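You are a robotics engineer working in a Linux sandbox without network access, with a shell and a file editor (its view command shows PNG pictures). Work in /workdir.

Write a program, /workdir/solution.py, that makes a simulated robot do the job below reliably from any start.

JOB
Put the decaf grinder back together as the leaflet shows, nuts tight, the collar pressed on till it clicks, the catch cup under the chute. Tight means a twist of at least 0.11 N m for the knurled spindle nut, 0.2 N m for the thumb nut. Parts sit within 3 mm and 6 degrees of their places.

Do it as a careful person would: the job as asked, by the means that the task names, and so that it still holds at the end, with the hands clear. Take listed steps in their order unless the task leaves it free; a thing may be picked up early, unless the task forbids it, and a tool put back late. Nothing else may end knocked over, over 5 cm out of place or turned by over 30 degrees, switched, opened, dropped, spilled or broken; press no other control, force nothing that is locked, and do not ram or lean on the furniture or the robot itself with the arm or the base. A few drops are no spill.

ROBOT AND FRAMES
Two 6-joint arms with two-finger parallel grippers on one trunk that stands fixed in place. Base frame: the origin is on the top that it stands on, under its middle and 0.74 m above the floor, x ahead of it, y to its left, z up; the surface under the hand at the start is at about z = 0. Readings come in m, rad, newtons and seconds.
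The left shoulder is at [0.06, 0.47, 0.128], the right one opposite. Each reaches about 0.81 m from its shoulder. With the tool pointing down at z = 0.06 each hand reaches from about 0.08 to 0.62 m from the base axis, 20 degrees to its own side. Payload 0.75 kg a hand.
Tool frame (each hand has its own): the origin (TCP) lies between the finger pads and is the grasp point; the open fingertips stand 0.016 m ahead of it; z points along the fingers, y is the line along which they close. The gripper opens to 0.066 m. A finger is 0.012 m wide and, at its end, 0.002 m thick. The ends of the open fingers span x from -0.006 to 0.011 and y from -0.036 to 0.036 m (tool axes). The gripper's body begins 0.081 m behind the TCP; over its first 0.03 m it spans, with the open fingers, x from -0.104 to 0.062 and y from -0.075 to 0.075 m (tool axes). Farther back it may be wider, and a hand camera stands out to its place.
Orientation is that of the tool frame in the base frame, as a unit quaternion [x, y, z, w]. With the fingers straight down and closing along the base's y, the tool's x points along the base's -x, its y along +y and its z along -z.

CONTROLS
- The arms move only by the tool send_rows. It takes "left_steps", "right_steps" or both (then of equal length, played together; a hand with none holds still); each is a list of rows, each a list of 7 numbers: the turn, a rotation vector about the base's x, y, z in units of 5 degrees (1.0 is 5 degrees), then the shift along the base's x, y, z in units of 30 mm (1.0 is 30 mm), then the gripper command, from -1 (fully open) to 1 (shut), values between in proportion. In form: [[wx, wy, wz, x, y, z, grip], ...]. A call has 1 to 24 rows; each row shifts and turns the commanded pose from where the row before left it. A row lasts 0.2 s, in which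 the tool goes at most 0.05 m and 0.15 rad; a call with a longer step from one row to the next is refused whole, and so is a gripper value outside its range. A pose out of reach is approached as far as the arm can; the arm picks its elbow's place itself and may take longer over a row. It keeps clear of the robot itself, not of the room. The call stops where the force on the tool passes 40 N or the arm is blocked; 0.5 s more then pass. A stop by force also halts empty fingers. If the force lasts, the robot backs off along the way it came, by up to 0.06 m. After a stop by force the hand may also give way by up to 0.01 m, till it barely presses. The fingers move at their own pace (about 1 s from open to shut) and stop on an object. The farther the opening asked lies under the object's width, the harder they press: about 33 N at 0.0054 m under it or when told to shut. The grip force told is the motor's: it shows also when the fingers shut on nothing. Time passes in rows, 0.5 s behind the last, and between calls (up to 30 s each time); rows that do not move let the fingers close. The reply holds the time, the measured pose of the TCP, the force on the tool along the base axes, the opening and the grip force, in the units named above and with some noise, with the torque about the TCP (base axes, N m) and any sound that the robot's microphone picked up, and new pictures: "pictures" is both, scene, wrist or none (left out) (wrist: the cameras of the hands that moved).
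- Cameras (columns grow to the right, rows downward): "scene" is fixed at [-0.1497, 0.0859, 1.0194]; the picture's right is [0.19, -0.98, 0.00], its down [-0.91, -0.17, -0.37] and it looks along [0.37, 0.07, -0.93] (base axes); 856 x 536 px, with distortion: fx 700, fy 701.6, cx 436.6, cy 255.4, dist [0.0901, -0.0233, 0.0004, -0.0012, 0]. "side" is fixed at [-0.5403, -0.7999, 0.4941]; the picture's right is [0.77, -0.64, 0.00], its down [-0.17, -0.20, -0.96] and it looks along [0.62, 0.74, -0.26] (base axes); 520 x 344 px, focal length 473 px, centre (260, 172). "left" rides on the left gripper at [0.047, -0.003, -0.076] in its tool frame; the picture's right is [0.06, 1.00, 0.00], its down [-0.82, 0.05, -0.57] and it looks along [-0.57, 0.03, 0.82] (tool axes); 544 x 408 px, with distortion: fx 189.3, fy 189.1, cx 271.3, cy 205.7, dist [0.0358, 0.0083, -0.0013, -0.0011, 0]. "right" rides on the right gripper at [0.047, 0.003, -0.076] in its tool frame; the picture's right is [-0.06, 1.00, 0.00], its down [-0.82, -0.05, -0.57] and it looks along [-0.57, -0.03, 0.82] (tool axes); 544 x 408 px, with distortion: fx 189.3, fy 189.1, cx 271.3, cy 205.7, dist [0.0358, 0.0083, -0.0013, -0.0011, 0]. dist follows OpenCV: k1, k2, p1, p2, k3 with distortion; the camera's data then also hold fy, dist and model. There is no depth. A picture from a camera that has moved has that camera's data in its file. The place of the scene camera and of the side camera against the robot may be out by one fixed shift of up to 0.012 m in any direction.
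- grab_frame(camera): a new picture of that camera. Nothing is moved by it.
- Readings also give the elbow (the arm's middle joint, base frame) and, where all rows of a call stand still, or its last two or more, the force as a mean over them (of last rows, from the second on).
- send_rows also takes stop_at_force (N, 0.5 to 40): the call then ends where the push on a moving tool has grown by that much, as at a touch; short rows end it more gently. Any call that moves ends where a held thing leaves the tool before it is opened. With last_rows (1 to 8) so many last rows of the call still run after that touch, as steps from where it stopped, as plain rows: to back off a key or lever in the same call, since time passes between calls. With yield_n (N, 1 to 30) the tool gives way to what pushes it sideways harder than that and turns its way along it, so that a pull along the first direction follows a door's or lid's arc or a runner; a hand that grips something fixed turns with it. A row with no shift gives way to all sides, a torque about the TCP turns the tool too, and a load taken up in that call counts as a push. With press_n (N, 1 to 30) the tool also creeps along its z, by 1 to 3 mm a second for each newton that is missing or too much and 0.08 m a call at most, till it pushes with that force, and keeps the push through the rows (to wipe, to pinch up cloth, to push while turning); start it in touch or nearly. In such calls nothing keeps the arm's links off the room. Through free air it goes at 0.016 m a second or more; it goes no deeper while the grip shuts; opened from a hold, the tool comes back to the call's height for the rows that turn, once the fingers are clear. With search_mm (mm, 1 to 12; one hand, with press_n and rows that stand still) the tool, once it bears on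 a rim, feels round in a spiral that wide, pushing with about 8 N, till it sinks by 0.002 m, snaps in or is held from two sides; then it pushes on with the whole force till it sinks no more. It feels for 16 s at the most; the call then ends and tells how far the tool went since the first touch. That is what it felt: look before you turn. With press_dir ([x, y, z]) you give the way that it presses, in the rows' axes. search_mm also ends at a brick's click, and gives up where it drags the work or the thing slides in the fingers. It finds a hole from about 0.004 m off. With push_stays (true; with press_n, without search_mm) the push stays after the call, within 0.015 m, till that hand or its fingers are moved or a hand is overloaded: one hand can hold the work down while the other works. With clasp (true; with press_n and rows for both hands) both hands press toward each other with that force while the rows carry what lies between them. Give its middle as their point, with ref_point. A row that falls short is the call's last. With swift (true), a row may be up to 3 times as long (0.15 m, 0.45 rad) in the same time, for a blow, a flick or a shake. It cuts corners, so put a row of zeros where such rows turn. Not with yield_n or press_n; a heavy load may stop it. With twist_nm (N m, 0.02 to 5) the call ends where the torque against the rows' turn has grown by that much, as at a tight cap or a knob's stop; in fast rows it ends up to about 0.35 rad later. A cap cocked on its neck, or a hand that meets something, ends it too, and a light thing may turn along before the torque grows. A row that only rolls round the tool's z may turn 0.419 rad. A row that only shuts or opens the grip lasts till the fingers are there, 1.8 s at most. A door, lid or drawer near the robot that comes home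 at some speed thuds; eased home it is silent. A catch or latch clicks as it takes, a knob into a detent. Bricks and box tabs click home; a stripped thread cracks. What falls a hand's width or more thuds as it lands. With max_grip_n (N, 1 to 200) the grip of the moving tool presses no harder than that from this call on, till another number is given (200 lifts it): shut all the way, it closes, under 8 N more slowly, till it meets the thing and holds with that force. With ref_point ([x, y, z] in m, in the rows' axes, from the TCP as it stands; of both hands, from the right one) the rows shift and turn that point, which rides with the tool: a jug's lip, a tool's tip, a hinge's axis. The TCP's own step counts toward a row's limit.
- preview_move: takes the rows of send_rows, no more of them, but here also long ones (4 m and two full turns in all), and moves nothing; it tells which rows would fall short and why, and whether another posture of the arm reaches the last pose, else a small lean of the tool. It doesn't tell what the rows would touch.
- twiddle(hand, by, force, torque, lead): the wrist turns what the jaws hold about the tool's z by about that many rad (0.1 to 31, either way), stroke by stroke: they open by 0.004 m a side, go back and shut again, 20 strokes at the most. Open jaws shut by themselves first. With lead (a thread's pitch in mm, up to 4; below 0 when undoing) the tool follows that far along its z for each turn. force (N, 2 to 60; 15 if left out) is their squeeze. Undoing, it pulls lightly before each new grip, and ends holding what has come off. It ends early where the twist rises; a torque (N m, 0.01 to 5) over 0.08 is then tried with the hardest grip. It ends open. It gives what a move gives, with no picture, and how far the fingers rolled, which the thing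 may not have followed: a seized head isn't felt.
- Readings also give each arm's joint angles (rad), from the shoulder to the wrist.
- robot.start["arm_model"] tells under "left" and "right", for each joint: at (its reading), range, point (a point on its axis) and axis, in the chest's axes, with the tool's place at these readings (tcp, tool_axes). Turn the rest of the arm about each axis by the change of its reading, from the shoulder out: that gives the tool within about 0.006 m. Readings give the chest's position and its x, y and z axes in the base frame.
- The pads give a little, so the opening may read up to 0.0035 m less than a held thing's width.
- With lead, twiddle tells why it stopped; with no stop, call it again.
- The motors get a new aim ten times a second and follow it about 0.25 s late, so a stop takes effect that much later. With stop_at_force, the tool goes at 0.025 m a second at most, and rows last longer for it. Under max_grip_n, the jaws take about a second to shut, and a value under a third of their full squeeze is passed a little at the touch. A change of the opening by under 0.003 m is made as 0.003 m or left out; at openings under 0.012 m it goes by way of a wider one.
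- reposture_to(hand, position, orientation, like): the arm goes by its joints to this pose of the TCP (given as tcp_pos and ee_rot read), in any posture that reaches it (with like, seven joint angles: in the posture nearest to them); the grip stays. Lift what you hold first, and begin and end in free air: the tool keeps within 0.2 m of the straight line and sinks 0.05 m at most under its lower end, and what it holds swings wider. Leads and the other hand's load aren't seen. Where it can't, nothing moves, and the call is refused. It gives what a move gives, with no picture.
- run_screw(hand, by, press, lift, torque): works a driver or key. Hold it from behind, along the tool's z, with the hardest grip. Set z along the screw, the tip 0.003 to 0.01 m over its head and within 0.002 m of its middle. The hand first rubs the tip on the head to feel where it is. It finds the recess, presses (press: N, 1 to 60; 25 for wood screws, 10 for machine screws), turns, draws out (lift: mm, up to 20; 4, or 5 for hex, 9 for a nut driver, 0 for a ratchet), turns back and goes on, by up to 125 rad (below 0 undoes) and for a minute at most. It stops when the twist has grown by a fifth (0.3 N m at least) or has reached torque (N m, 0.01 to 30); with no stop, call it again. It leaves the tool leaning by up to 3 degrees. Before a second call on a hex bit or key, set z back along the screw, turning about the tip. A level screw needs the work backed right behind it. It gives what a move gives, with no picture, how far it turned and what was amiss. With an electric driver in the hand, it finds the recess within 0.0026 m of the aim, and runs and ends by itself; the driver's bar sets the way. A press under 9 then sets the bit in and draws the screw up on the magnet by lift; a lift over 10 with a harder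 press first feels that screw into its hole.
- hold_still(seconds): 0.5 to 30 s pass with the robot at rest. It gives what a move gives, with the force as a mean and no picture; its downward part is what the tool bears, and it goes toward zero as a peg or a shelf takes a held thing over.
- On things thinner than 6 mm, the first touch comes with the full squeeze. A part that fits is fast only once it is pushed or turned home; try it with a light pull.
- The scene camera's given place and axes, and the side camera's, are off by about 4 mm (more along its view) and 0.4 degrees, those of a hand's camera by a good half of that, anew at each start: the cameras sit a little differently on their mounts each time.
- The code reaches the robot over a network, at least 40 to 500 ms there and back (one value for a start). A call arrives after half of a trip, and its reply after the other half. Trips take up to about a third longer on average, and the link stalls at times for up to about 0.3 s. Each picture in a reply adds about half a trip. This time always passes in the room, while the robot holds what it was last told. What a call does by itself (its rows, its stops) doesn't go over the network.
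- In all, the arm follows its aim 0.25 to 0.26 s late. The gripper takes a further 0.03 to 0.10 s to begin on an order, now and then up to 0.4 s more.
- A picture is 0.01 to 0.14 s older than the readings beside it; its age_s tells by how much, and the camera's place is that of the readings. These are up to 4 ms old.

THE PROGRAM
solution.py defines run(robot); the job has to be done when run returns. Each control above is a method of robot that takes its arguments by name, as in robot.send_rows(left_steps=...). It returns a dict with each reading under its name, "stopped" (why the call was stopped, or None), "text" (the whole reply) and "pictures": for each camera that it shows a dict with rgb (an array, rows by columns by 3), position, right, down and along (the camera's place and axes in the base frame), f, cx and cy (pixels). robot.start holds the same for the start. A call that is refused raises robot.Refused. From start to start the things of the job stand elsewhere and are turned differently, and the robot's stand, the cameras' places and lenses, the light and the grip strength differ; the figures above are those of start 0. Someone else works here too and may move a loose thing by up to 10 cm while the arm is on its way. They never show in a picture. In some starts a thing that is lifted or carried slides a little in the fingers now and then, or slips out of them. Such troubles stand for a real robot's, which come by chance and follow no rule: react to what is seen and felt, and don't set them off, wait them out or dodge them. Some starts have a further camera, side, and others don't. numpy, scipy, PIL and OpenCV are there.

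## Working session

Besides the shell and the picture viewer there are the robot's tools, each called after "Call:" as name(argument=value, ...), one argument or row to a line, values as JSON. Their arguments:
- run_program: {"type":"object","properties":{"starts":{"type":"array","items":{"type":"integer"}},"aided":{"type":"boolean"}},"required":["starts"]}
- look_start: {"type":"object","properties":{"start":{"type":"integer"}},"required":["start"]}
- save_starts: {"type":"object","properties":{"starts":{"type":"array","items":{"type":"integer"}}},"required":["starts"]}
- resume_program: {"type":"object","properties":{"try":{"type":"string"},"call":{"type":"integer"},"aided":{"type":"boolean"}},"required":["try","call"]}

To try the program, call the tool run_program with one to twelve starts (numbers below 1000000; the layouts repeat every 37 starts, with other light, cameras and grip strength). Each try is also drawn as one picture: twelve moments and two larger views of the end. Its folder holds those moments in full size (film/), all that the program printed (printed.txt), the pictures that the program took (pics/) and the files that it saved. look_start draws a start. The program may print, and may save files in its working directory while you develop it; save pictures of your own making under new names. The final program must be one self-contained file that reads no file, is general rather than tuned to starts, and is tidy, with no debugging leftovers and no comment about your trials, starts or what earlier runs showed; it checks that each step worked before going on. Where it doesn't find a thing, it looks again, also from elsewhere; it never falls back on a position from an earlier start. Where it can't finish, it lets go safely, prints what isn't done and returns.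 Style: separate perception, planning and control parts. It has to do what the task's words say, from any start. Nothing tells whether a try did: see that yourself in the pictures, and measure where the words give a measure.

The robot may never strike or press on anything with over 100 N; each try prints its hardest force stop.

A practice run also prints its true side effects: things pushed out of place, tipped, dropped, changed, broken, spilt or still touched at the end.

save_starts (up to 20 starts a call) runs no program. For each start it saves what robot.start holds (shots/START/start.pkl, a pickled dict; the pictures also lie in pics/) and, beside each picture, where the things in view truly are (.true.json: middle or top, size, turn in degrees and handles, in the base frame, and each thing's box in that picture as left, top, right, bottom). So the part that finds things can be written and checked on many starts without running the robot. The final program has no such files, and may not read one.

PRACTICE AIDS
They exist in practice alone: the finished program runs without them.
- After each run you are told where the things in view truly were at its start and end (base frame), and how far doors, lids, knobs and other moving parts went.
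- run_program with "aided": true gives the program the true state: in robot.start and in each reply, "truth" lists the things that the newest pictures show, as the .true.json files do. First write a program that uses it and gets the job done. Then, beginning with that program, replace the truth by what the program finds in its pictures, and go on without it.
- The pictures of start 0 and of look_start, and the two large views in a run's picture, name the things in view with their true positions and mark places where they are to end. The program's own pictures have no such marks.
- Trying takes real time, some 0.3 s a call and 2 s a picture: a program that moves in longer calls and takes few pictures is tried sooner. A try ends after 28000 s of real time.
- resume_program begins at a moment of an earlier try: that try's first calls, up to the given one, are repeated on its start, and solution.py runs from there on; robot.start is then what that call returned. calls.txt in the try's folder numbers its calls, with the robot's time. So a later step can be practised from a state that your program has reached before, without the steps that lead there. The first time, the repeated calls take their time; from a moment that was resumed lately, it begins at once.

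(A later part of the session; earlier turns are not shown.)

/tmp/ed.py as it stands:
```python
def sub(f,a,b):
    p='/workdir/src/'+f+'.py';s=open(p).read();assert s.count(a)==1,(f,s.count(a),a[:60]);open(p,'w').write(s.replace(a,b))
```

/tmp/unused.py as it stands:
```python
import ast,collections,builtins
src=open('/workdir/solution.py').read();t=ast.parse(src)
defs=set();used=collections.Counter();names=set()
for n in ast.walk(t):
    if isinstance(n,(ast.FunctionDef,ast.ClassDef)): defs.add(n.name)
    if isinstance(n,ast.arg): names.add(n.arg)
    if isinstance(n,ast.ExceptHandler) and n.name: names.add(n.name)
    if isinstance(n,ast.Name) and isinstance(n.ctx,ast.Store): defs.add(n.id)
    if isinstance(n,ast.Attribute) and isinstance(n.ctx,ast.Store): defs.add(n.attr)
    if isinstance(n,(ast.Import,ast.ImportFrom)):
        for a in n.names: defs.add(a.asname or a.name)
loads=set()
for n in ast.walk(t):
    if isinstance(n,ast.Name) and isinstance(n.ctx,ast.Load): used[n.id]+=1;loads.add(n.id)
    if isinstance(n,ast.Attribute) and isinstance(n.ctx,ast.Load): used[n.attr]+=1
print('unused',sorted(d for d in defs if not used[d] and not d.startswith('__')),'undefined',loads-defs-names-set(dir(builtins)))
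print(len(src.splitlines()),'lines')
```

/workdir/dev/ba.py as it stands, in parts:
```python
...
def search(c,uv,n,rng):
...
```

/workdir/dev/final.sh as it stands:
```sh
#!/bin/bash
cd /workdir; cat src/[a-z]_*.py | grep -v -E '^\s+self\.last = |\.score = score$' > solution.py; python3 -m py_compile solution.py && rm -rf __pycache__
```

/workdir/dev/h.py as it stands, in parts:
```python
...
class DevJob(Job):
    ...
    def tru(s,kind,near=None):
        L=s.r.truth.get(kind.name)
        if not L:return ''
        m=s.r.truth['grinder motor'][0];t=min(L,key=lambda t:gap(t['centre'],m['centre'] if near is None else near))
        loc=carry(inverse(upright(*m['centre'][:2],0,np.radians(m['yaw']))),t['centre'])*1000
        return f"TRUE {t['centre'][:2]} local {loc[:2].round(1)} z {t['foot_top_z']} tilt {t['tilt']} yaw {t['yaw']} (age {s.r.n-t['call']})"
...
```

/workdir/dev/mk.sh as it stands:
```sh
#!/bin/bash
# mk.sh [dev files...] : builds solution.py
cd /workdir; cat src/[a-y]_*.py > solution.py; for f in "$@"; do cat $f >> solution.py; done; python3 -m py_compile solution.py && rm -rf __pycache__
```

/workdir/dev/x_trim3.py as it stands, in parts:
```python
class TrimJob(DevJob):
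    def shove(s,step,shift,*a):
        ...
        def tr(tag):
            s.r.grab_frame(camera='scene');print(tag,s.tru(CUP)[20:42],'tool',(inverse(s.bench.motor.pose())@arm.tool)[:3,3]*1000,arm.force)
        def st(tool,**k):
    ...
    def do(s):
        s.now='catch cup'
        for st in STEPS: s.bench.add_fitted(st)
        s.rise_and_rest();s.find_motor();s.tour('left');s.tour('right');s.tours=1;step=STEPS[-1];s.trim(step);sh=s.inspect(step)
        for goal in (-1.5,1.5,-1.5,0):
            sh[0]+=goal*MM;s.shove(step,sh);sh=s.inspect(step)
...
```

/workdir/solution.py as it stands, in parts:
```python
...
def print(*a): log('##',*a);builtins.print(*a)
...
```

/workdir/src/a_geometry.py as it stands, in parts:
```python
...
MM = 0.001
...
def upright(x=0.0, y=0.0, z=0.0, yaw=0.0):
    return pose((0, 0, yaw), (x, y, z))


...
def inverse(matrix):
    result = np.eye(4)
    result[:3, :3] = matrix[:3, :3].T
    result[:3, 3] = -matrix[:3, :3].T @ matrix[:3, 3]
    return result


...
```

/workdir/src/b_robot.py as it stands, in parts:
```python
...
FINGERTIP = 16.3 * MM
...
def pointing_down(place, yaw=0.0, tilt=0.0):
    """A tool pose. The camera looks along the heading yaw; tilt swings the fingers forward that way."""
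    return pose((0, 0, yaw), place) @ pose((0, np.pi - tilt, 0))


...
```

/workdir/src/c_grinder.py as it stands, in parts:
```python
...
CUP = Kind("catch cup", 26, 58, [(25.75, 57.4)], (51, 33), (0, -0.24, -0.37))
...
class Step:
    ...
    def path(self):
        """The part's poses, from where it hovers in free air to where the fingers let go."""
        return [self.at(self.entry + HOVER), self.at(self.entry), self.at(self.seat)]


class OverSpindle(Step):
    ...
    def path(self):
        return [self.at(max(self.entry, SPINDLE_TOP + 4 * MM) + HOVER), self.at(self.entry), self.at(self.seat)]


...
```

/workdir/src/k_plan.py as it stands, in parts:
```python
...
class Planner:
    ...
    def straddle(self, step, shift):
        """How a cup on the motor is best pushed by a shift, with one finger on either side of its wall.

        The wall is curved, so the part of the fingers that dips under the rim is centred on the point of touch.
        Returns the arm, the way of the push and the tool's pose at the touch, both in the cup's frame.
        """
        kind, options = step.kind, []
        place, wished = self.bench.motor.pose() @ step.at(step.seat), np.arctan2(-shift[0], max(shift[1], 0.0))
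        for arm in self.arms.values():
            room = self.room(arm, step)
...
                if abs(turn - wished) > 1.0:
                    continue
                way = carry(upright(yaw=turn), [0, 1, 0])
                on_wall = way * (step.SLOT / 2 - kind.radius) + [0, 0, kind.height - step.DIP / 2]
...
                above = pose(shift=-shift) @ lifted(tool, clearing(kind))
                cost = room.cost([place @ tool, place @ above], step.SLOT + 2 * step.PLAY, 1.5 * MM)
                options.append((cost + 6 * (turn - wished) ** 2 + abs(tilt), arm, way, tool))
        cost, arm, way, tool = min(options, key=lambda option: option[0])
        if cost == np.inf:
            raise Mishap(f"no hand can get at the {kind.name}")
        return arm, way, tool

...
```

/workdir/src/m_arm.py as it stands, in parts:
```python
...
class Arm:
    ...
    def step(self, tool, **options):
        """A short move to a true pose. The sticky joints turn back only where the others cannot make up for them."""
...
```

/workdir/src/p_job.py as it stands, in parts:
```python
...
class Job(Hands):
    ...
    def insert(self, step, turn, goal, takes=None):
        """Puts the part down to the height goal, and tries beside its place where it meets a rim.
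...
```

```bash
cd /workdir && cat runs/068_start724787/log.txt | cut -c1-110
```

```text
  57 inspect views 1 left [0.86 0.8 ] says [  0.52 -55.12] TRUE [0.387, 0.098] local [  0.6 -53.2] z [0.012, 0
  60 inspect views 1 left [0.87 0.8 ] says [  0.66 -55.11] TRUE [0.387, 0.098] local [  0.6 -53.2] z [0.012, 0
## shove right z [ 0.1   0.56 -0.83] y [-0.99  0.17  0.  ] way [-0.99  0.17  0.  ] shift [-2.16  0.31  0.  ] (
##   sunk 1.5 aim [ 21.79 -57.04  94.02] local [  0.6 -53.2] z  tool [ 22.12 -56.86  95.8 ] [-1.  -1.2  2.3]
##   sunk 0.7 aim [ 21.79 -57.04  72.02] local [  0.6 -53.2] z  tool [ 22.34 -56.96  72.35] [-5.5 -6.7 -0.1]
##   aim [ 19.82 -56.7   72.02] local [  0.6 -53.2] z  tool [ 20.91 -56.6   72.16] [-6.1 -9.4 -0.3]
##   aim [ 18.34 -56.44  72.02] local [  0.6 -53.2] z  tool [ 19.64 -55.93  71.76] [3.5 4.  3.5]
##   aim [ 16.69 -56.16  72.02] local [  0.6 -53.2] z  tool [ 18.26 -56.08  71.87] [-10.1 -13.9  -2.3]
##   aim [ 16.69 -56.16  72.02] local [  0.6 -53.2] z  tool [ 17.91 -55.4   73.17] [-2.8 -5.2  0.4]
  87 inspect views 1 left [0.9  0.82] says [  0.06 -55.1 ] TRUE [0.387, 0.098] local [  0.6 -53.2] z [0.012, 0
## shove right z [-0.1   0.56 -0.83] y [-0.99 -0.17  0.  ] way [0.99 0.17 0.  ] shift [1.44 0.3  0.  ] ()
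##   sunk 1.0 aim [-22.34 -56.4   94.02] local [  0.6 -53.2] z  tool [-23.3  -56.39  93.82] [-4.1 -5.5  0.2]
##   sunk 0.5 aim [-22.34 -56.4   72.02] local [  0.6 -53.2] z  tool [-22.15 -56.26  72.4 ] [-0.5 -0.4  1.6]
##   aim [-20.37 -56.06  72.02] local [  0.6 -53.2] z  tool [-20.52 -56.59  71.8 ] [-4.1 -6.1  1.9]
##   aim [-18.89 -55.81  72.02] local [  0.6 -53.2] z  tool [-19.09 -57.04  70.11] [ 0.5 -0.5  4.3]
##   aim [-17.94 -55.64  72.02] local [  1.6 -53.1] z  tool [-18.57 -56.37  69.61] [-3.  -3.3  3.3]
##   aim [-17.94 -55.64  72.02] local [  1.6 -53.1] z  tool [-17.68 -57.18  68.92] [ -9.9 -13.4  -1.8]
  112 inspect views 1 left [0.67 0.8 ] says [  2.22 -53.58] TRUE [0.388, 0.098] local [  1.6 -53.1] z [0.012, 
## shove right z [ 0.1   0.56 -0.83] y [-0.99  0.17  0.  ] way [-0.99  0.17  0.  ] shift [-3.72 -1.22  0.  ] (
##   sunk 1.1 aim [ 22.68 -56.23  94.02] local [  1.6 -53.1] z  tool [ 22.49 -56.29  95.66] [-11.2 -15.9  -2.4
##   sunk 0.8 aim [ 22.68 -56.23  72.02] local [  1.6 -53.1] z  tool [ 22.78 -55.94  70.7 ] [-0.5 -1.6  1.6]
##   aim [ 20.71 -55.89  72.02] local [  1.6 -53.1] z  tool [ 19.88 -54.73  74.51] [-5.3 -8.9  0.3]
##   aim [ 19.23 -55.64  72.02] local [  1.6 -53.1] z  tool [ 19.66 -55.47  72.52] [-0.3  0.6  2.9]
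##   aim [ 17.75 -55.38  72.02] local [  1.6 -53.1] z  tool [ 18.49 -55.8   71.93] [-5.5 -9.5  0.7]
##   aim [ 16.31 -55.13  72.02] local [ -0.4 -53.3] z  tool [ 16.61 -54.89  71.93] [-0.4 -1.   1.8]
  138 inspect views 1 left [0.69 0.8 ] says [ -0.39 -53.72] TRUE [0.386, 0.098] local [ -0.4 -53.3] z [0.012, 
## shove right z [-0.1   0.56 -0.83] y [-0.99 -0.17  0.  ] way [0.99 0.17 0.  ] shift [ 0.39 -1.08  0.  ] ()
##   sunk 1.1 aim [-22.84 -55.9   94.02] local [ -0.4 -53.3] z  tool [-22.73 -56.04  92.92] [ -8.  -11.9  -2. 
##   sunk 0.6 aim [-22.84 -55.9   72.02] local [ -0.4 -53.3] z  tool [-22.44 -56.    71.44] [5.  6.1 2.2]
##   aim [-20.86 -55.56  72.02] local [ -0.4 -53.3] z  tool [-21.07 -55.75  70.33] [-0.2 -2.5  1.9]
##   aim [-19.68 -55.36  72.02] local [ -0.4 -53.3] z  tool [-20.23 -55.15  73.32] [ -8.5 -11.1  -1.4]
##   aim [-19.68 -55.36  72.02] local [ -0.4 -53.3] z  tool [-20.17 -54.74  74.12] [ -8.9 -12.2  -1.2]
  163 inspect views 1 left [0.68 0.8 ] says [  0.27 -53.84] TRUE [0.386, 0.098] local [ -0.4 -53.3] z [0.012, 
## calls 164 real 305s
```

Call:
resume_program(
  try="056_start344646",
  call=926,
  aided=true,
)

```text
start 344646: the program ran to its end; ended at 1553 s after 243 calls; force stops 0; side effects: none; picture: runs/069_start344646/film.png
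truly, at the start (base frame, m): grinder motor middle [0.366, 0.137, 0.078], turned -88.0 degrees; brass bearing middle [0.399, 0.33, 0.004], turned -130.0 degrees; sweeper middle [0.377, 0.431, 0.005], turned -177.0 degrees; cone burr middle [0.454, 0.421, 0.01], turned 122.0 degrees; red bush middle [0.237, 0.468, 0.005], turned 40.0 degrees; burr housing middle [0.172, 0.335, 0.017], turned 83.0 degrees; ring burr middle [0.162, 0.168, 0.014], turned -135.0 degrees; bean hopper middle [0.453, -0.015, 0.038], turned -4.0 degrees; knobbed lid middle [0.2, -0.179, 0.014], turned -92.0 degrees; catch cup middle [0.376, -0.148, 0.029], turned -65.0 degrees; knurled spindle nut middle [0.328, 0.434, 0.006], turned 160.0 degrees; thumb nut middle [0.603, -0.025, 0.007], turned 48.0 degrees; thumb nut middle [0.473, -0.163, 0.007], turned 104.0 degrees; grind collar middle [0.188, -0.049, 0.015], turned 13.0 degrees; grinder leaflet middle [0.605, 0.311, 0.133], turned -89.0 degrees
truly, at the end (base frame, m): grinder motor middle [0.366, 0.138, 0.078], turned -88.0 degrees; sweeper middle [0.396, 0.139, 0.112], turned 138.0 degrees; cone burr middle [0.397, 0.139, 0.127], turned 125.0 degrees; burr housing middle [0.397, 0.139, 0.117], turned 92.0 degrees; ring burr middle [0.398, 0.139, 0.128], turned -102.0 degrees; bean hopper middle [0.398, 0.139, 0.183], turned -149.0 degrees; knobbed lid middle [0.398, 0.14, 0.227], turned 1.0 degrees; catch cup middle [0.311, 0.136, 0.041], turned 175.0 degrees; thumb nut middle [0.394, 0.205, 0.115], turned 6.0 degrees; thumb nut middle [0.399, 0.073, 0.115], turned -70.0 degrees; grind collar middle [0.397, 0.139, 0.141], turned 45.0 degrees; tap handle middle [0.275, -0.48, 0.07], turned 90.0 degrees; tap handle middle [0.335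, -0.48, 0.07], turned 90.0 degrees; tap handle middle [0.395, -0.48, 0.07], turned 90.0 degrees; tap lever middle [0.275, -0.54, 0.037], turned -90.0 degrees; drying rack middle [0.335, -0.51, 0.019], turned -90.0 degrees
ocal [  1.  -56.1] z [ tool [ 19.72 -65.69  68.02] [ 0.9 -2.5  4.3]
  aim [ 18.25 -65.6   68.68] ocal [  0. -56.] z [0. tool [ 16.76 -65.28  66.62] [ 1.1 -1.8  3.1]
  aim [ 16.77 -65.34  68.68] ocal [  0. -56.] z [0. tool [ 16.58 -65.49  67.79] [  4.4 -10.5  -1.8]
  aim [ 15.15 -65.06  68.68] ocal [ -1. -56.] z [0. tool [ 15.34 -65.4   68.08] [  3.6 -11.6  -1.8]
shove left z [-0.07  0.43 -0.9 ] y [0.99 0.17 0.  ] way [0.99 0.17 0.  ] shift [2.59 0.34 0.  ] ()
  sunk 1.5 aim [-21.8  -64.81  90.68] ocal [ -1. -56.] z [0. tool [-22.49 -64.36  92.34] [ 1.3 -2.1  5.2]
  sunk 0.8 aim [-21.8  -64.81  68.68] ocal [ -1. -56.] z [0. tool [-21.17 -65.16  68.36] [ 0.9 -2.8  2.8]
  aim [-19.83 -64.47  68.68] ocal [ -1. -56.] z [0. tool [-20.63 -65.19  67.54] [ 2.1 -3.4  3.8]
  aim [-18.35 -64.22  68.68] ocal [  0. -56.] z [0. tool [-18.07 -63.43  68.51] [-3.4 10.1 -0.8]
  aim [-16.87 -63.96  68.68] local [  1.1 -55.1] z  tool [-16.86 -63.2   69.32] [-2.2  7.6  0.2]
  aim [-16.27 -63.86  68.68] local [  2.1 -55.1] z  tool [-16.59 -63.42  69.3 ] [-4.5  8.5  0.3]
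shove left z [ 0.07  0.43 -0.9 ] y [ 0.99 -0.17  0.  ] way [-0.99  0.17  0.  ] shift [-3.12 -0.07  0.  ] ()
  sunk 0.5 aim [ 21.44 -66.22  90.68] local [  2.1 -55.1] z  tool [ 21.77 -66.56  91.07] [ 0.9 -3.7  3.7]
  sunk 0.6 aim [ 21.44 -66.22  68.68] local [  2.1 -55.1] z  tool [ 20.92 -66.31  69.26] [ 2.3 -2.   4.5]
  aim [ 19.47 -65.88  68.68] ocal [  2.  -56.1] z [ tool [ 20.05 -66.67  67.25] [ 2.7 -3.5  4.4]
  aim [ 18.   -65.62  68.68] ocal [  0. -56.] z [0. tool [ 17.33 -65.75  66.98] [-0.4  2.1  1.9]
  aim [ 16.52 -65.36  68.68] ocal [  0. -56.] z [0. tool [ 17.07 -65.24  67.  ] [-0.2  0.1  1.6]
  aim [ 15.47 -65.18  68.68] local [ -0.9 -55. ] z  tool [ 16.35 -65.04  67.02] [  4.  -11.2  -1.8]
  aim [ 15.47 -65.18  68.68] local [ -0.9 -55. ] z  tool [ 16.05 -65.03  67.02] [  4.7 -10.7  -1.7]
shove left z [-0.07  0.43 -0.9 ] y [0.99 0.17 0.  ] way [0.99 0.17 0.  ] shift [ 1.08 -0.13  0.  ] ()
  sunk 0.9 aim [-21.44 -64.28  90.68] local [ -0.9 -55. ] z  tool [-21.41 -64.15  91.97] [ 0.7 -3.4  4.1]
  sunk 0.3 aim [-21.44 -64.28  68.68] local [ -0.9 -55. ] z  tool [-21.21 -64.29  68.92] [ 1.6 -1.3  3.8]
  aim [-19.47 -63.94  68.68] local [ -0.9 -55. ] z  tool [-20.45 -63.74  67.82] [-0.2 -0.3  4.2]
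  aim [-17.99 -63.68  68.68] local [ -0.9 -55. ] z  tool [-18.62 -62.83  68.46] [-4.2  9.3  0.3]
  aim [-17.46 -63.59  68.68] local [  0.1 -55. ] z  tool [-17.41 -62.5   68.67] [-3.6  9.4 -0.9]
calls 242 real 402s
```

```bash
cd /workdir && cat runs/069_start344646/log.txt | cut -c1-125
```

```text
  51 inspect views 1 left [0.86 0.89] says [ -0.82 -71.54] TRUE [0.294, 0.136] local [ -0.5 -72. ] z [0.012, 0.07] tilt 0 yaw
## shove right z [-0.52  0.22 -0.83] y [-0.39 -0.92  0.  ] way [0.39 0.92 0.  ] shift [ 0.82 16.74  0.  ] ()
##   sunk 1.7 aim [-10.65 -91.11  94.02] local [ -0.5 -72. ] z  tool [-10.73 -91.85  92.16] [ -4.5 -13.7  -0.7]
##   sunk 0.5 aim [-10.65 -91.11  72.02] local [ -0.5 -72. ] z  tool [-10.25 -91.24  72.64] [1.3 6.2 4.3]
##   aim [ -9.88 -89.27  72.02] local [ -0.5 -72. ] z  tool [ -8.86 -88.79  71.34] [-0.3 -0.2  3.6]
##   aim [ -9.29 -87.89  72.02] local [ -0.5 -72. ] z  tool [ -8.85 -88.18  71.05] [-1.3 -0.2  3.4]
##   aim [ -8.71 -86.51  72.02] local [ -0.5 -71. ] z  tool [ -8.12 -87.42  70.75] [-0.9 -2.8  2.5]
##   aim [ -8.13 -85.13  72.02] local [ -0.4 -70. ] z  tool [ -7.99 -86.62  70.45] [-0.7 -1.2  2.3]
##   aim [ -7.54 -83.74  72.02] local [  0.6 -69.1] z  tool [ -7.35 -85.14  69.26] [ -5.8 -14.3  -0.6]
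##   aim [ -6.96 -82.36  72.02] local [  0.7 -67.1] z  tool [ -8.65 -83.1   73.86] [ -6.  -16.4  -2.1]
##   aim [ -6.37 -80.98  72.02] local [  1.7 -65.1] z  tool [ -7.12 -81.28  71.07] [-4.1 -7.9  1.3]
##   aim [ -5.79 -79.6   72.02] local [  1.8 -64.1] z  tool [ -8.04 -79.35  75.08] [ -7.  -16.5  -1.1]
##   aim [ -5.21 -78.22  72.02] local [  1.8 -63.1] z  tool [ -6.84 -78.61  72.67] [-2.3 -7.2  1. ]
##   aim [ -4.62 -76.84  72.02] local [  1.9 -61.1] z  tool [ -5.79 -77.26  71.77] [-3.8 -9.3  0.6]
##   aim [ -4.04 -75.45  72.02] local [  1.9 -59.1] z  tool [ -4.46 -75.73  69.77] [ -4.9 -11.5  -0.1]
##   aim [ -3.37 -73.86  72.02] local [  2.  -57.1] z  tool [ -4.1  -74.14  70.77] [ -6.5 -14.4  -2. ]
##   aim [ -3.37 -73.86  72.02] local [  2.  -57.1] z  tool [ -4.47 -73.62  71.67] [ -5.9 -14.2  -1.2]
  94 inspect views 1 left [0.87 0.8 ] says [  2.04 -55.94] TRUE [0.31, 0.134] local [  2.  -56.1] z [0.012, 0.07] tilt 0 yaw 
## shove left z [ 0.24  0.37 -0.9 ] y [ 0.84 -0.54  0.  ] way [-0.84  0.54  0.  ] shift [-2.04  1.14  0.  ] ()
##   sunk 0.6 aim [ 16.22 -73.49  90.68] ocal [  2.  -56.1] z [ tool [ 16.03 -73.85  91.71] [ 1.5 -0.6  5.2]
##   sunk 1.3 aim [ 16.22 -73.49  68.68] local [ -0. -58.] z [0 tool [ 16.25 -73.73  66.84] [-3.6  8.8 -1.6]
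##   aim [ 14.54 -72.41  68.68] local [ -0. -58.] z [0 tool [ 13.33 -71.43  66.83] [-3.7  7.3 -2.4]
##   aim [ 13.27 -71.59  68.68] local [ -0. -58.] z [0 tool [ 12.34 -70.94  66.98] [-4.5  7.9 -2.1]
##   aim [ 11.73 -70.6   68.68] local [ -1. -58.] z [0 tool [ 11.96 -70.05  66.96] [-4.3  5.1 -0.7]
  120 inspect views 1 left [0.8 0.8] says [ -0.52 -57.39] TRUE [0.308, 0.137] local [ -1. -58.] z [0.012, 0.07] tilt 0 yaw 17
## shove right z [-0.52  0.22 -0.83] y [-0.39 -0.92  0.  ] way [0.39 0.92 0.  ] shift [0.52 2.59 0.  ] ()
##   sunk 0.9 aim [-10.79 -76.22  94.02] local [ -1. -58.] z [0 tool [-11.05 -76.88  94.64] [-1.6 -6.6  0.7]
##   sunk 1.5 aim [-10.79 -76.22  72.02] local [ -1. -58.] z [0 tool [-11.17 -75.29  73.17] [ -7.4 -16.7  -1.8]
##   aim [-10.01 -74.38  72.02] local [ -1. -58.] z [0 tool [-10.44 -74.32  72.57] [-3.1 -3.9  1.8]
##   aim [ -9.42 -73.    72.02] local [ -0. -58.] z [0 tool [ -9.93 -73.74  71.88] [ -5.2 -12.2  -0.1]
##   aim [ -8.84 -71.61  72.02] ocal [  0. -56.] z [0. tool [ -9.48 -72.36  71.47] [ -5.  -10.8  -0.4]
##   aim [ -8.61 -71.07  72.02] ocal [  0. -56.] z [0. tool [-10.17 -71.65  72.38] [ -6.3 -17.8  -1.7]
##   aim [ -8.61 -71.07  72.02] ocal [  1.  -56.1] z [ tool [ -8.02 -72.18  70.86] [ -5.5 -14.5  -1.6]
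  148 inspect views 1 left [0.84 0.79] says [  0.67 -54.92] TRUE [0.31, 0.135] local [  1.  -56.1] z [0.012, 0.07] tilt 0 yaw
  151 inspect views 1 left [0.91 0.79] says [  0.66 -54.91] TRUE [0.31, 0.135] local [  1.  -56.1] z [0.012, 0.07] tilt 0 yaw
## shove left z [ 0.07  0.43 -0.9 ] y [ 0.99 -0.17  0.  ] way [-0.99  0.17  0.  ] shift [-2.16  0.11  0.  ] ()
##   sunk 0.7 aim [ 20.22 -65.94  90.68] ocal [  1.  -56.1] z [ tool [ 19.79 -66.19  91.67] [ 1.  -3.   4.9]
##   sunk 0.7 aim [ 20.22 -65.94  68.68] ocal [  1.  -56.1] z [ tool [ 19.72 -65.69  68.02] [ 0.9 -2.5  4.3]
##   aim [ 18.25 -65.6   68.68] ocal [  0. -56.] z [0. tool [ 16.76 -65.28  66.62] [ 1.1 -1.8  3.1]
##   aim [ 16.77 -65.34  68.68] ocal [  0. -56.] z [0. tool [ 16.58 -65.49  67.79] [  4.4 -10.5  -1.8]
##   aim [ 15.15 -65.06  68.68] ocal [ -1. -56.] z [0. tool [ 15.34 -65.4   68.08] [  3.6 -11.6  -1.8]
  173 inspect views 1 left [0.86 0.8 ] says [ -1.09 -55.14] TRUE [0.31, 0.137] local [ -1. -56.] z [0.012, 0.07] tilt 0 yaw 1
## shove left z [-0.07  0.43 -0.9 ] y [0.99 0.17 0.  ] way [0.99 0.17 0.  ] shift [2.59 0.34 0.  ] ()
##   sunk 1.5 aim [-21.8  -64.81  90.68] ocal [ -1. -56.] z [0. tool [-22.49 -64.36  92.34] [ 1.3 -2.1  5.2]
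##   sunk 0.8 aim [-21.8  -64.81  68.68] ocal [ -1. -56.] z [0. tool [-21.17 -65.16  68.36] [ 0.9 -2.8  2.8]
##   aim [-19.83 -64.47  68.68] ocal [ -1. -56.] z [0. tool [-20.63 -65.19  67.54] [ 2.1 -3.4  3.8]
##   aim [-18.35 -64.22  68.68] ocal [  0. -56.] z [0. tool [-18.07 -63.43  68.51] [-3.4 10.1 -0.8]
##   aim [-16.87 -63.96  68.68] local [  1.1 -55.1] z  tool [-16.86 -63.2   69.32] [-2.2  7.6  0.2]
##   aim [-16.27 -63.86  68.68] local [  2.1 -55.1] z  tool [-16.59 -63.42  69.3 ] [-4.5  8.5  0.3]
  195 inspect views 1 left [0.84 0.79] says [  1.62 -54.73] TRUE [0.311, 0.134] local [  2.1 -55.1] z [0.012, 0.07] tilt 0 ya
## shove left z [ 0.07  0.43 -0.9 ] y [ 0.99 -0.17  0.  ] way [-0.99  0.17  0.  ] shift [-3.12 -0.07  0.  ] ()
##   sunk 0.5 aim [ 21.44 -66.22  90.68] local [  2.1 -55.1] z  tool [ 21.77 -66.56  91.07] [ 0.9 -3.7  3.7]
##   sunk 0.6 aim [ 21.44 -66.22  68.68] local [  2.1 -55.1] z  tool [ 20.92 -66.31  69.26] [ 2.3 -2.   4.5]
##   aim [ 19.47 -65.88  68.68] ocal [  2.  -56.1] z [ tool [ 20.05 -66.67  67.25] [ 2.7 -3.5  4.4]
##   aim [ 18.   -65.62  68.68] ocal [  0. -56.] z [0. tool [ 17.33 -65.75  66.98] [-0.4  2.1  1.9]
##   aim [ 16.52 -65.36  68.68] ocal [  0. -56.] z [0. tool [ 17.07 -65.24  67.  ] [-0.2  0.1  1.6]
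##   aim [ 15.47 -65.18  68.68] local [ -0.9 -55. ] z  tool [ 16.35 -65.04  67.02] [  4.  -11.2  -1.8]
##   aim [ 15.47 -65.18  68.68] local [ -0.9 -55. ] z  tool [ 16.05 -65.03  67.02] [  4.7 -10.7  -1.7]
  221 inspect views 1 left [0.89 0.8 ] says [ -1.08 -54.67] TRUE [0.311, 0.137] local [ -0.9 -55. ] z [0.012, 0.07] tilt 0 ya
## shove left z [-0.07  0.43 -0.9 ] y [0.99 0.17 0.  ] way [0.99 0.17 0.  ] shift [ 1.08 -0.13  0.  ] ()
##   sunk 0.9 aim [-21.44 -64.28  90.68] local [ -0.9 -55. ] z  tool [-21.41 -64.15  91.97] [ 0.7 -3.4  4.1]
##   sunk 0.3 aim [-21.44 -64.28  68.68] local [ -0.9 -55. ] z  tool [-21.21 -64.29  68.92] [ 1.6 -1.3  3.8]
##   aim [-19.47 -63.94  68.68] local [ -0.9 -55. ] z  tool [-20.45 -63.74  67.82] [-0.2 -0.3  4.2]
##   aim [-17.99 -63.68  68.68] local [ -0.9 -55. ] z  tool [-18.62 -62.83  68.46] [-4.2  9.3  0.3]
##   aim [-17.46 -63.59  68.68] local [  0.1 -55. ] z  tool [-17.41 -62.5   68.67] [-3.6  9.4 -0.9]
  241 inspect views 1 left [0.87 0.8 ] says [  0.3  -54.53] TRUE [0.311, 0.136] local [  0.1 -55. ] z [0.012, 0.07] tilt 0 ya
## calls 242 real 402s
```

```bash
cd /workdir && python3 - <<'E'
import sys;sys.path.insert(0,'/tmp')
from ed import sub
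sub('k_plan','''                tool = pointing_down(on_wall, turn + flip, tilt) @ upright(x=-4 * MM, z=step.DIP / 2 - FINGERTIP)
''','''                dipped_middle = upright(x=(2 + 3 * tilt) * MM, z=FINGERTIP - step.DIP / 2)
                tool = pointing_down(on_wall, turn + flip, tilt) @ inverse(dipped_middle)
''')
s=open('dev/x_trim3.py').read()
s=s.replace("s.tru(CUP)[20:42]","s.tru(CUP)[18:42]").replace("(-1.5,1.5,-1.5,0)","(-1.5,1.5,0)")
open('dev/x_trim3.py','w').write(s)
E
dev/mk.sh dev/h.py dev/x_trim3.py && echo ok
```

```text
ok
```

Call:
resume_program(
  try="056_start344646",
  call=926,
  aided=true,
)

```text
start 344646: the program ran to its end; ended at 1473 s after 186 calls; force stops 0; side effects: none; picture: runs/070_start344646/film.png
truly, at the start (base frame, m): grinder motor middle [0.366, 0.137, 0.078], turned -88.0 degrees; brass bearing middle [0.399, 0.33, 0.004], turned -130.0 degrees; sweeper middle [0.377, 0.431, 0.005], turned -177.0 degrees; cone burr middle [0.454, 0.421, 0.01], turned 122.0 degrees; red bush middle [0.237, 0.468, 0.005], turned 40.0 degrees; burr housing middle [0.172, 0.335, 0.017], turned 83.0 degrees; ring burr middle [0.162, 0.168, 0.014], turned -135.0 degrees; bean hopper middle [0.453, -0.015, 0.038], turned -4.0 degrees; knobbed lid middle [0.2, -0.179, 0.014], turned -92.0 degrees; catch cup middle [0.376, -0.148, 0.029], turned -65.0 degrees; knurled spindle nut middle [0.328, 0.434, 0.006], turned 160.0 degrees; thumb nut middle [0.603, -0.025, 0.007], turned 48.0 degrees; thumb nut middle [0.473, -0.163, 0.007], turned 104.0 degrees; grind collar middle [0.188, -0.049, 0.015], turned 13.0 degrees; grinder leaflet middle [0.605, 0.311, 0.133], turned -89.0 degrees
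truly, at the end (base frame, m): grinder motor middle [0.366, 0.138, 0.078], turned -88.0 degrees; burr housing middle [0.397, 0.139, 0.117], turned 92.0 degrees; bean hopper middle [0.398, 0.139, 0.183], turned -149.0 degrees; knobbed lid middle [0.398, 0.14, 0.227], turned 1.0 degrees; catch cup middle [0.311, 0.137, 0.041], turned 173.0 degrees; thumb nut middle [0.394, 0.205, 0.115], turned 6.0 degrees; thumb nut middle [0.399, 0.073, 0.115], turned -70.0 degrees; grind collar middle [0.397, 0.139, 0.141], turned 45.0 degrees; tap handle middle [0.275, -0.48, 0.07], turned 90.0 degrees; tap handle middle [0.335, -0.48, 0.07], turned 90.0 degrees; tap handle middle [0.395, -0.48, 0.07], turned 90.0 degrees; tap lever middle [0.275, -0.54, 0.037], turned -90.0 degrees; drying rack middle [0.335, -0.51, 0.019], turned -90.0 degrees; tap lever middle [0.335, -0.54, 0.037], turned -90.0 degrees; tap lever middle [0.395, -0.54, 0.037], turned -90.0 degrees; grinder leaflet middle [0.605, 0.311, 0.133], turned -89.0 degrees
.05  0.  ] ()
  sunk 1.0 aim [ 22.49 -59.18  93.91]  local [  2.  -56.1] z [ tool [ 22.16 -58.94  95.07] [-0.3 -2.3  4.8]
  sunk 0.6 aim [ 22.49 -59.18  71.91]  local [  2.  -56.1] z [ tool [ 22.75 -59.2   71.23] [ 0.1 -1.7  4.8]
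  aim [ 20.52 -58.84  71.91]  local [  2.  -56.1] z [ tool [ 19.92 -58.62  70.93] [ 1.9 -2.   3. ]
  aim [ 19.04 -58.59  71.91]  local [  1.  -56.1] z [ tool [ 18.56 -58.42  70.92] [0.3 1.  2.3]
  aim [ 17.67 -58.35  71.91]  local [  0. -56.] z [0. tool [ 17.37 -58.81  68.26] [  2.2 -11.1  -2.4]
shove left z [ 0.47  0.32 -0.83] y [-0.56  0.83  0.  ] way [-0.56  0.83  0.  ] shift [-1.23  0.98  0.  ] ()
  sunk 0.4 aim [ 10.08 -73.52  93.91]  local [  0. -56.] z [0. tool [ 10.04 -73.34  94.37] [ 0.3 -2.7  5.2]
  sunk 1.0 aim [ 10.08 -73.52  71.91]  local [  0. -56.] z [0. tool [ 10.06 -74.02  70.91] [ 1.2 -0.7  4.3]
  aim [  8.96 -71.87  71.91]  local [  0. -56.] z [0. tool [  9.74 -73.06  70.79] [ 1.3 -4.2  4. ]
  aim [  8.11 -70.63  71.91]  local [  0. -56.] z [0. tool [  9.34 -71.6   70.52] [ 0.  -0.5  4.4]
  aim [  7.54 -69.8   71.91]  local [  0. -56.] z [0. tool [  9.14 -71.61  70.31] [-1.9 -0.1  1.1]
  aim [  7.54 -69.8   71.91] ] local [ -0.9 -55. ] z  tool [  8.51 -70.45  70.38] [-2.7 -0.8  4.1]
shove left z [-0.1   0.56 -0.83] y [-0.99 -0.17  0.  ] way [0.99 0.17 0.  ] shift [ 2.22 -0.16  0.  ] ()
  sunk 1.4 aim [-23.09 -58.43  93.91] ] local [ -0.9 -55. ] z  tool [-23.99 -58.77  92.54] [-2.5  1.5  2.4]
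  sunk 0.4 aim [-23.09 -58.43  71.91] ] local [ -0.9 -55. ] z  tool [-23.02 -58.13  72.13] [ 0.8 -2.4  3.9]
  aim [-21.12 -58.09  71.91] ] local [ -0.9 -55. ] z  tool [-22.27 -58.65  70.65] [0.4 0.  3.3]
  aim [-19.64 -57.83  71.91] ] local [ -0.9 -55. ] z  tool [-20.55 -57.84  71.6 ] [-3.   9.7  0.1]
  aim [-18.   -57.55  71.91] ] local [  0.1 -55. ] z  tool [-18.35 -57.46  72.23] [-3.  10.1 -0.9]
shove left z [ 0.1   0.56 -0.83] y [-0.99  0.17  0.  ] way [-0.99  0.17  0.  ] shift [-0.56 -0.13  0.  ] ()
  sunk 1.6 aim [ 21.35 -57.57  93.91] ] local [  0.1 -55. ] z  tool [ 20.97 -57.68  91.85] [ 1.4 -3.7  3.9]
  sunk 0.4 aim [ 21.35 -57.57  71.91] ] local [  0.1 -55. ] z  tool [ 21.29 -57.46  71.64] [ 0.9 -3.   4. ]
  aim [ 19.38 -57.23  71.91] ] local [  0.1 -55. ] z  tool [ 19.29 -57.24  69.9 ] [ 1.3 -4.6  2.8]
  aim [ 17.87 -56.98  71.91] ] local [  0.1 -55. ] z  tool [ 19.13 -56.01  70.92] [ 1.9 -2.8  3.1]
  aim [ 17.87 -56.98  71.91] ] local [ -0.9 -55. ] z  tool [ 18.03 -56.63  70.68] [0.  1.4 2. ]
calls 185 real 264s
```

```bash
cd /workdir && grep -v "^##   aim" runs/070_start344646/log.txt | cut -c1-125; dev/final.sh; python3 /tmp/unused.py; awk 'length>120' solution.py | wc -l; diff /tmp/final_063.py solution.py
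```

```text
  51 inspect views 1 left [0.86 0.89] says [ -0.89 -71.5 ] TRUE [0.294, 0.136] local [ -0.5 -72. ] z [0.012, 0.07] tilt 0 yaw
## shove right z [-0.52  0.22 -0.83] y [-0.39 -0.92  0.  ] way [0.39 0.92 0.  ] shift [ 0.89 16.7   0.  ] ()
##   sunk 0.8 aim [-10.11 -91.05  93.91] ] local [ -0.5 -72. ] z  tool [-10.2  -90.33  93.91] [0.1 0.2 2.5]
##   sunk 1.0 aim [-10.11 -91.05  71.91] ] local [ -0.5 -72. ] z  tool [ -9.61 -91.89  72.03] [2.4 5.9 3.7]
  93 inspect views 1 left [0.89 0.8 ] says [  1.73 -55.85] TRUE [0.31, 0.134] local [  2.  -56.1] z [0.012, 0.07] tilt 0 yaw 
## shove left z [ 0.1   0.56 -0.83] y [-0.99  0.17  0.  ] way [-0.99  0.17  0.  ] shift [-1.73  1.05  0.  ] ()
##   sunk 1.0 aim [ 22.49 -59.18  93.91]  local [  2.  -56.1] z [ tool [ 22.16 -58.94  95.07] [-0.3 -2.3  4.8]
##   sunk 0.6 aim [ 22.49 -59.18  71.91]  local [  2.  -56.1] z [ tool [ 22.75 -59.2   71.23] [ 0.1 -1.7  4.8]
  114 inspect views 1 left [0.87 0.8 ] says [ -0.44 -55.6 ] TRUE [0.31, 0.136] local [  0. -56.] z [0.012, 0.07] tilt 0 yaw 1
  117 inspect views 1 left [0.89 0.8 ] says [ -0.27 -55.78] TRUE [0.31, 0.136] local [  0. -56.] z [0.012, 0.07] tilt 0 yaw 1
## shove left z [ 0.47  0.32 -0.83] y [-0.56  0.83  0.  ] way [-0.56  0.83  0.  ] shift [-1.23  0.98  0.  ] ()
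##   sunk 0.4 aim [ 10.08 -73.52  93.91]  local [  0. -56.] z [0. tool [ 10.04 -73.34  94.37] [ 0.3 -2.7  5.2]
##   sunk 1.0 aim [ 10.08 -73.52  71.91]  local [  0. -56.] z [0. tool [ 10.06 -74.02  70.91] [ 1.2 -0.7  4.3]
  141 inspect views 1 left [0.84 0.8 ] says [ -0.72 -54.64] TRUE [0.311, 0.137] local [ -0.9 -55. ] z [0.012, 0.07] tilt 0 ya
## shove left z [-0.1   0.56 -0.83] y [-0.99 -0.17  0.  ] way [0.99 0.17 0.  ] shift [ 2.22 -0.16  0.  ] ()
##   sunk 1.4 aim [-23.09 -58.43  93.91] ] local [ -0.9 -55. ] z  tool [-23.99 -58.77  92.54] [-2.5  1.5  2.4]
##   sunk 0.4 aim [-23.09 -58.43  71.91] ] local [ -0.9 -55. ] z  tool [-23.02 -58.13  72.13] [ 0.8 -2.4  3.9]
  162 inspect views 1 left [0.87 0.8 ] says [  0.56 -54.67] TRUE [0.311, 0.136] local [  0.1 -55. ] z [0.012, 0.07] tilt 0 ya
## shove left z [ 0.1   0.56 -0.83] y [-0.99  0.17  0.  ] way [-0.99  0.17  0.  ] shift [-0.56 -0.13  0.  ] ()
##   sunk 1.6 aim [ 21.35 -57.57  93.91] ] local [  0.1 -55. ] z  tool [ 20.97 -57.68  91.85] [ 1.4 -3.7  3.9]
##   sunk 0.4 aim [ 21.35 -57.57  71.91] ] local [  0.1 -55. ] z  tool [ 21.29 -57.46  71.64] [ 0.9 -3.   4. ]
  184 inspect views 1 left [0.91 0.8 ] says [ -0.55 -54.51] TRUE [0.311, 0.137] local [ -0.9 -55. ] z [0.012, 0.07] tilt 0 ya
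## calls 185 real 264s
unused ['_'] undefined set()
2647 lines
0
582,583c582,585
<     # Unless it is this near to its place, it is pushed. The fingers then leave a slot, with play before the wall.
<     NEAR, SLOT, PLAY = 1.6 * MM, 9.5 * MM, 2.5 * MM
---
>     # It is pushed if it is this far to one side, or this far short of its place.
>     NEAR = np.array([2.1, 1.6]) * MM
>     # The fingers then leave a slot for its wall, dip under its rim, and begin with some play before the wall.
>     SLOT, DIP, PLAY = 14 * MM, 15 * MM, 3 * MM
1678a1681
>         The wall is curved, so the part of the fingers that dips under the rim is centred on the point of touch.
1685c1688
<             for turn, flip, tilt in product(np.arange(-7, 8) / 5, (0, np.pi), np.arange(-4, 5) * 0.15):
---
>             for turn, flip, tilt in product(np.arange(-7, 8) / 5, (0, np.pi), np.arange(-3, 5) * 0.15):
1689,1690c1692,1694
<                 on_rim = way * (step.SLOT / 2 - kind.radius) + [0, 0, kind.height]
<                 tool = pointing_down(on_rim, turn + flip, tilt) @ upright(x=-2 * MM, z=2 * MM)
---
>                 on_wall = way * (step.SLOT / 2 - kind.radius) + [0, 0, kind.height - step.DIP / 2]
>                 dipped_middle = upright(x=(2 + 3 * tilt) * MM, z=FINGERTIP - step.DIP / 2)
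>                 tool = pointing_down(on_wall, turn + flip, tilt) @ inverse(dipped_middle)
1692c1696
<                 cost = room.cost([place @ tool, place @ above], step.SLOT, 0.0)
---
>                 cost = room.cost([place @ tool, place @ above], step.SLOT + 2 * step.PLAY, 1.5 * MM)
2544c2548
<             arm.step(tool_at(shift @ way - step.PLAY), learn=False)
---
>             arm.open_to(step.SLOT + 2 * step.PLAY)
2550,2551c2554,2555
<         for _ in range(3):
<             if np.hypot(shift[0], max(shift[1], 0.0)) < step.NEAR:
---
>         for _ in range(6):
>             if np.linalg.norm([shift[0], max(shift[1], 0.0)] / step.NEAR) < 1:
```

```bash
cd /workdir && dev/final.sh && cp solution.py /tmp/final_071.py && rm -rf /tmp/src_bak12 && cp -r src /tmp/src_bak12 && tail -12 solution.py && grep -c -E "DevJob|pickle|truth|open\(" solution.py; ls runs | tail -3; python3 - <<'E'
import os,re,random
used={int(m.group(1)) for d in os.listdir('/workdir/runs') if (m:=re.search(r'start(\d+)',d))}|{int(d) for d in os.listdir('/workdir/shots') if d.isdigit()}
out=[]
while len(out)<12:
    n=random.SystemRandom().randrange(1000,1000000)
    if n not in used and n%37 not in [o%37 for o in out]: out.append(n)
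print(out,[o%37 for o in out])
E
```

```text
            self.to_do.pop(0)


def run(robot):
    job = Job(robot)
    for part in (job.do, job.clear_away):
        try:
            part()
        except (Stuck, Mishap, robot.Refused, np.linalg.LinAlgError) as trouble:
            print(f"Stopped: {trouble}.")
    left = ", ".join(step.kind.name for step in job.to_do)
    print(f"Not in place: {left}." if left else "The grinder is back together.")
0
068_start724787
069_start344646
070_start344646
[904105, 938419, 296749, 509639, 993212, 555795, 380686, 520444, 863797, 541104, 339668, 183930] [10, 25, 9, 1, 21, 18, 30, 2, 32, 16, 8, 3]
```

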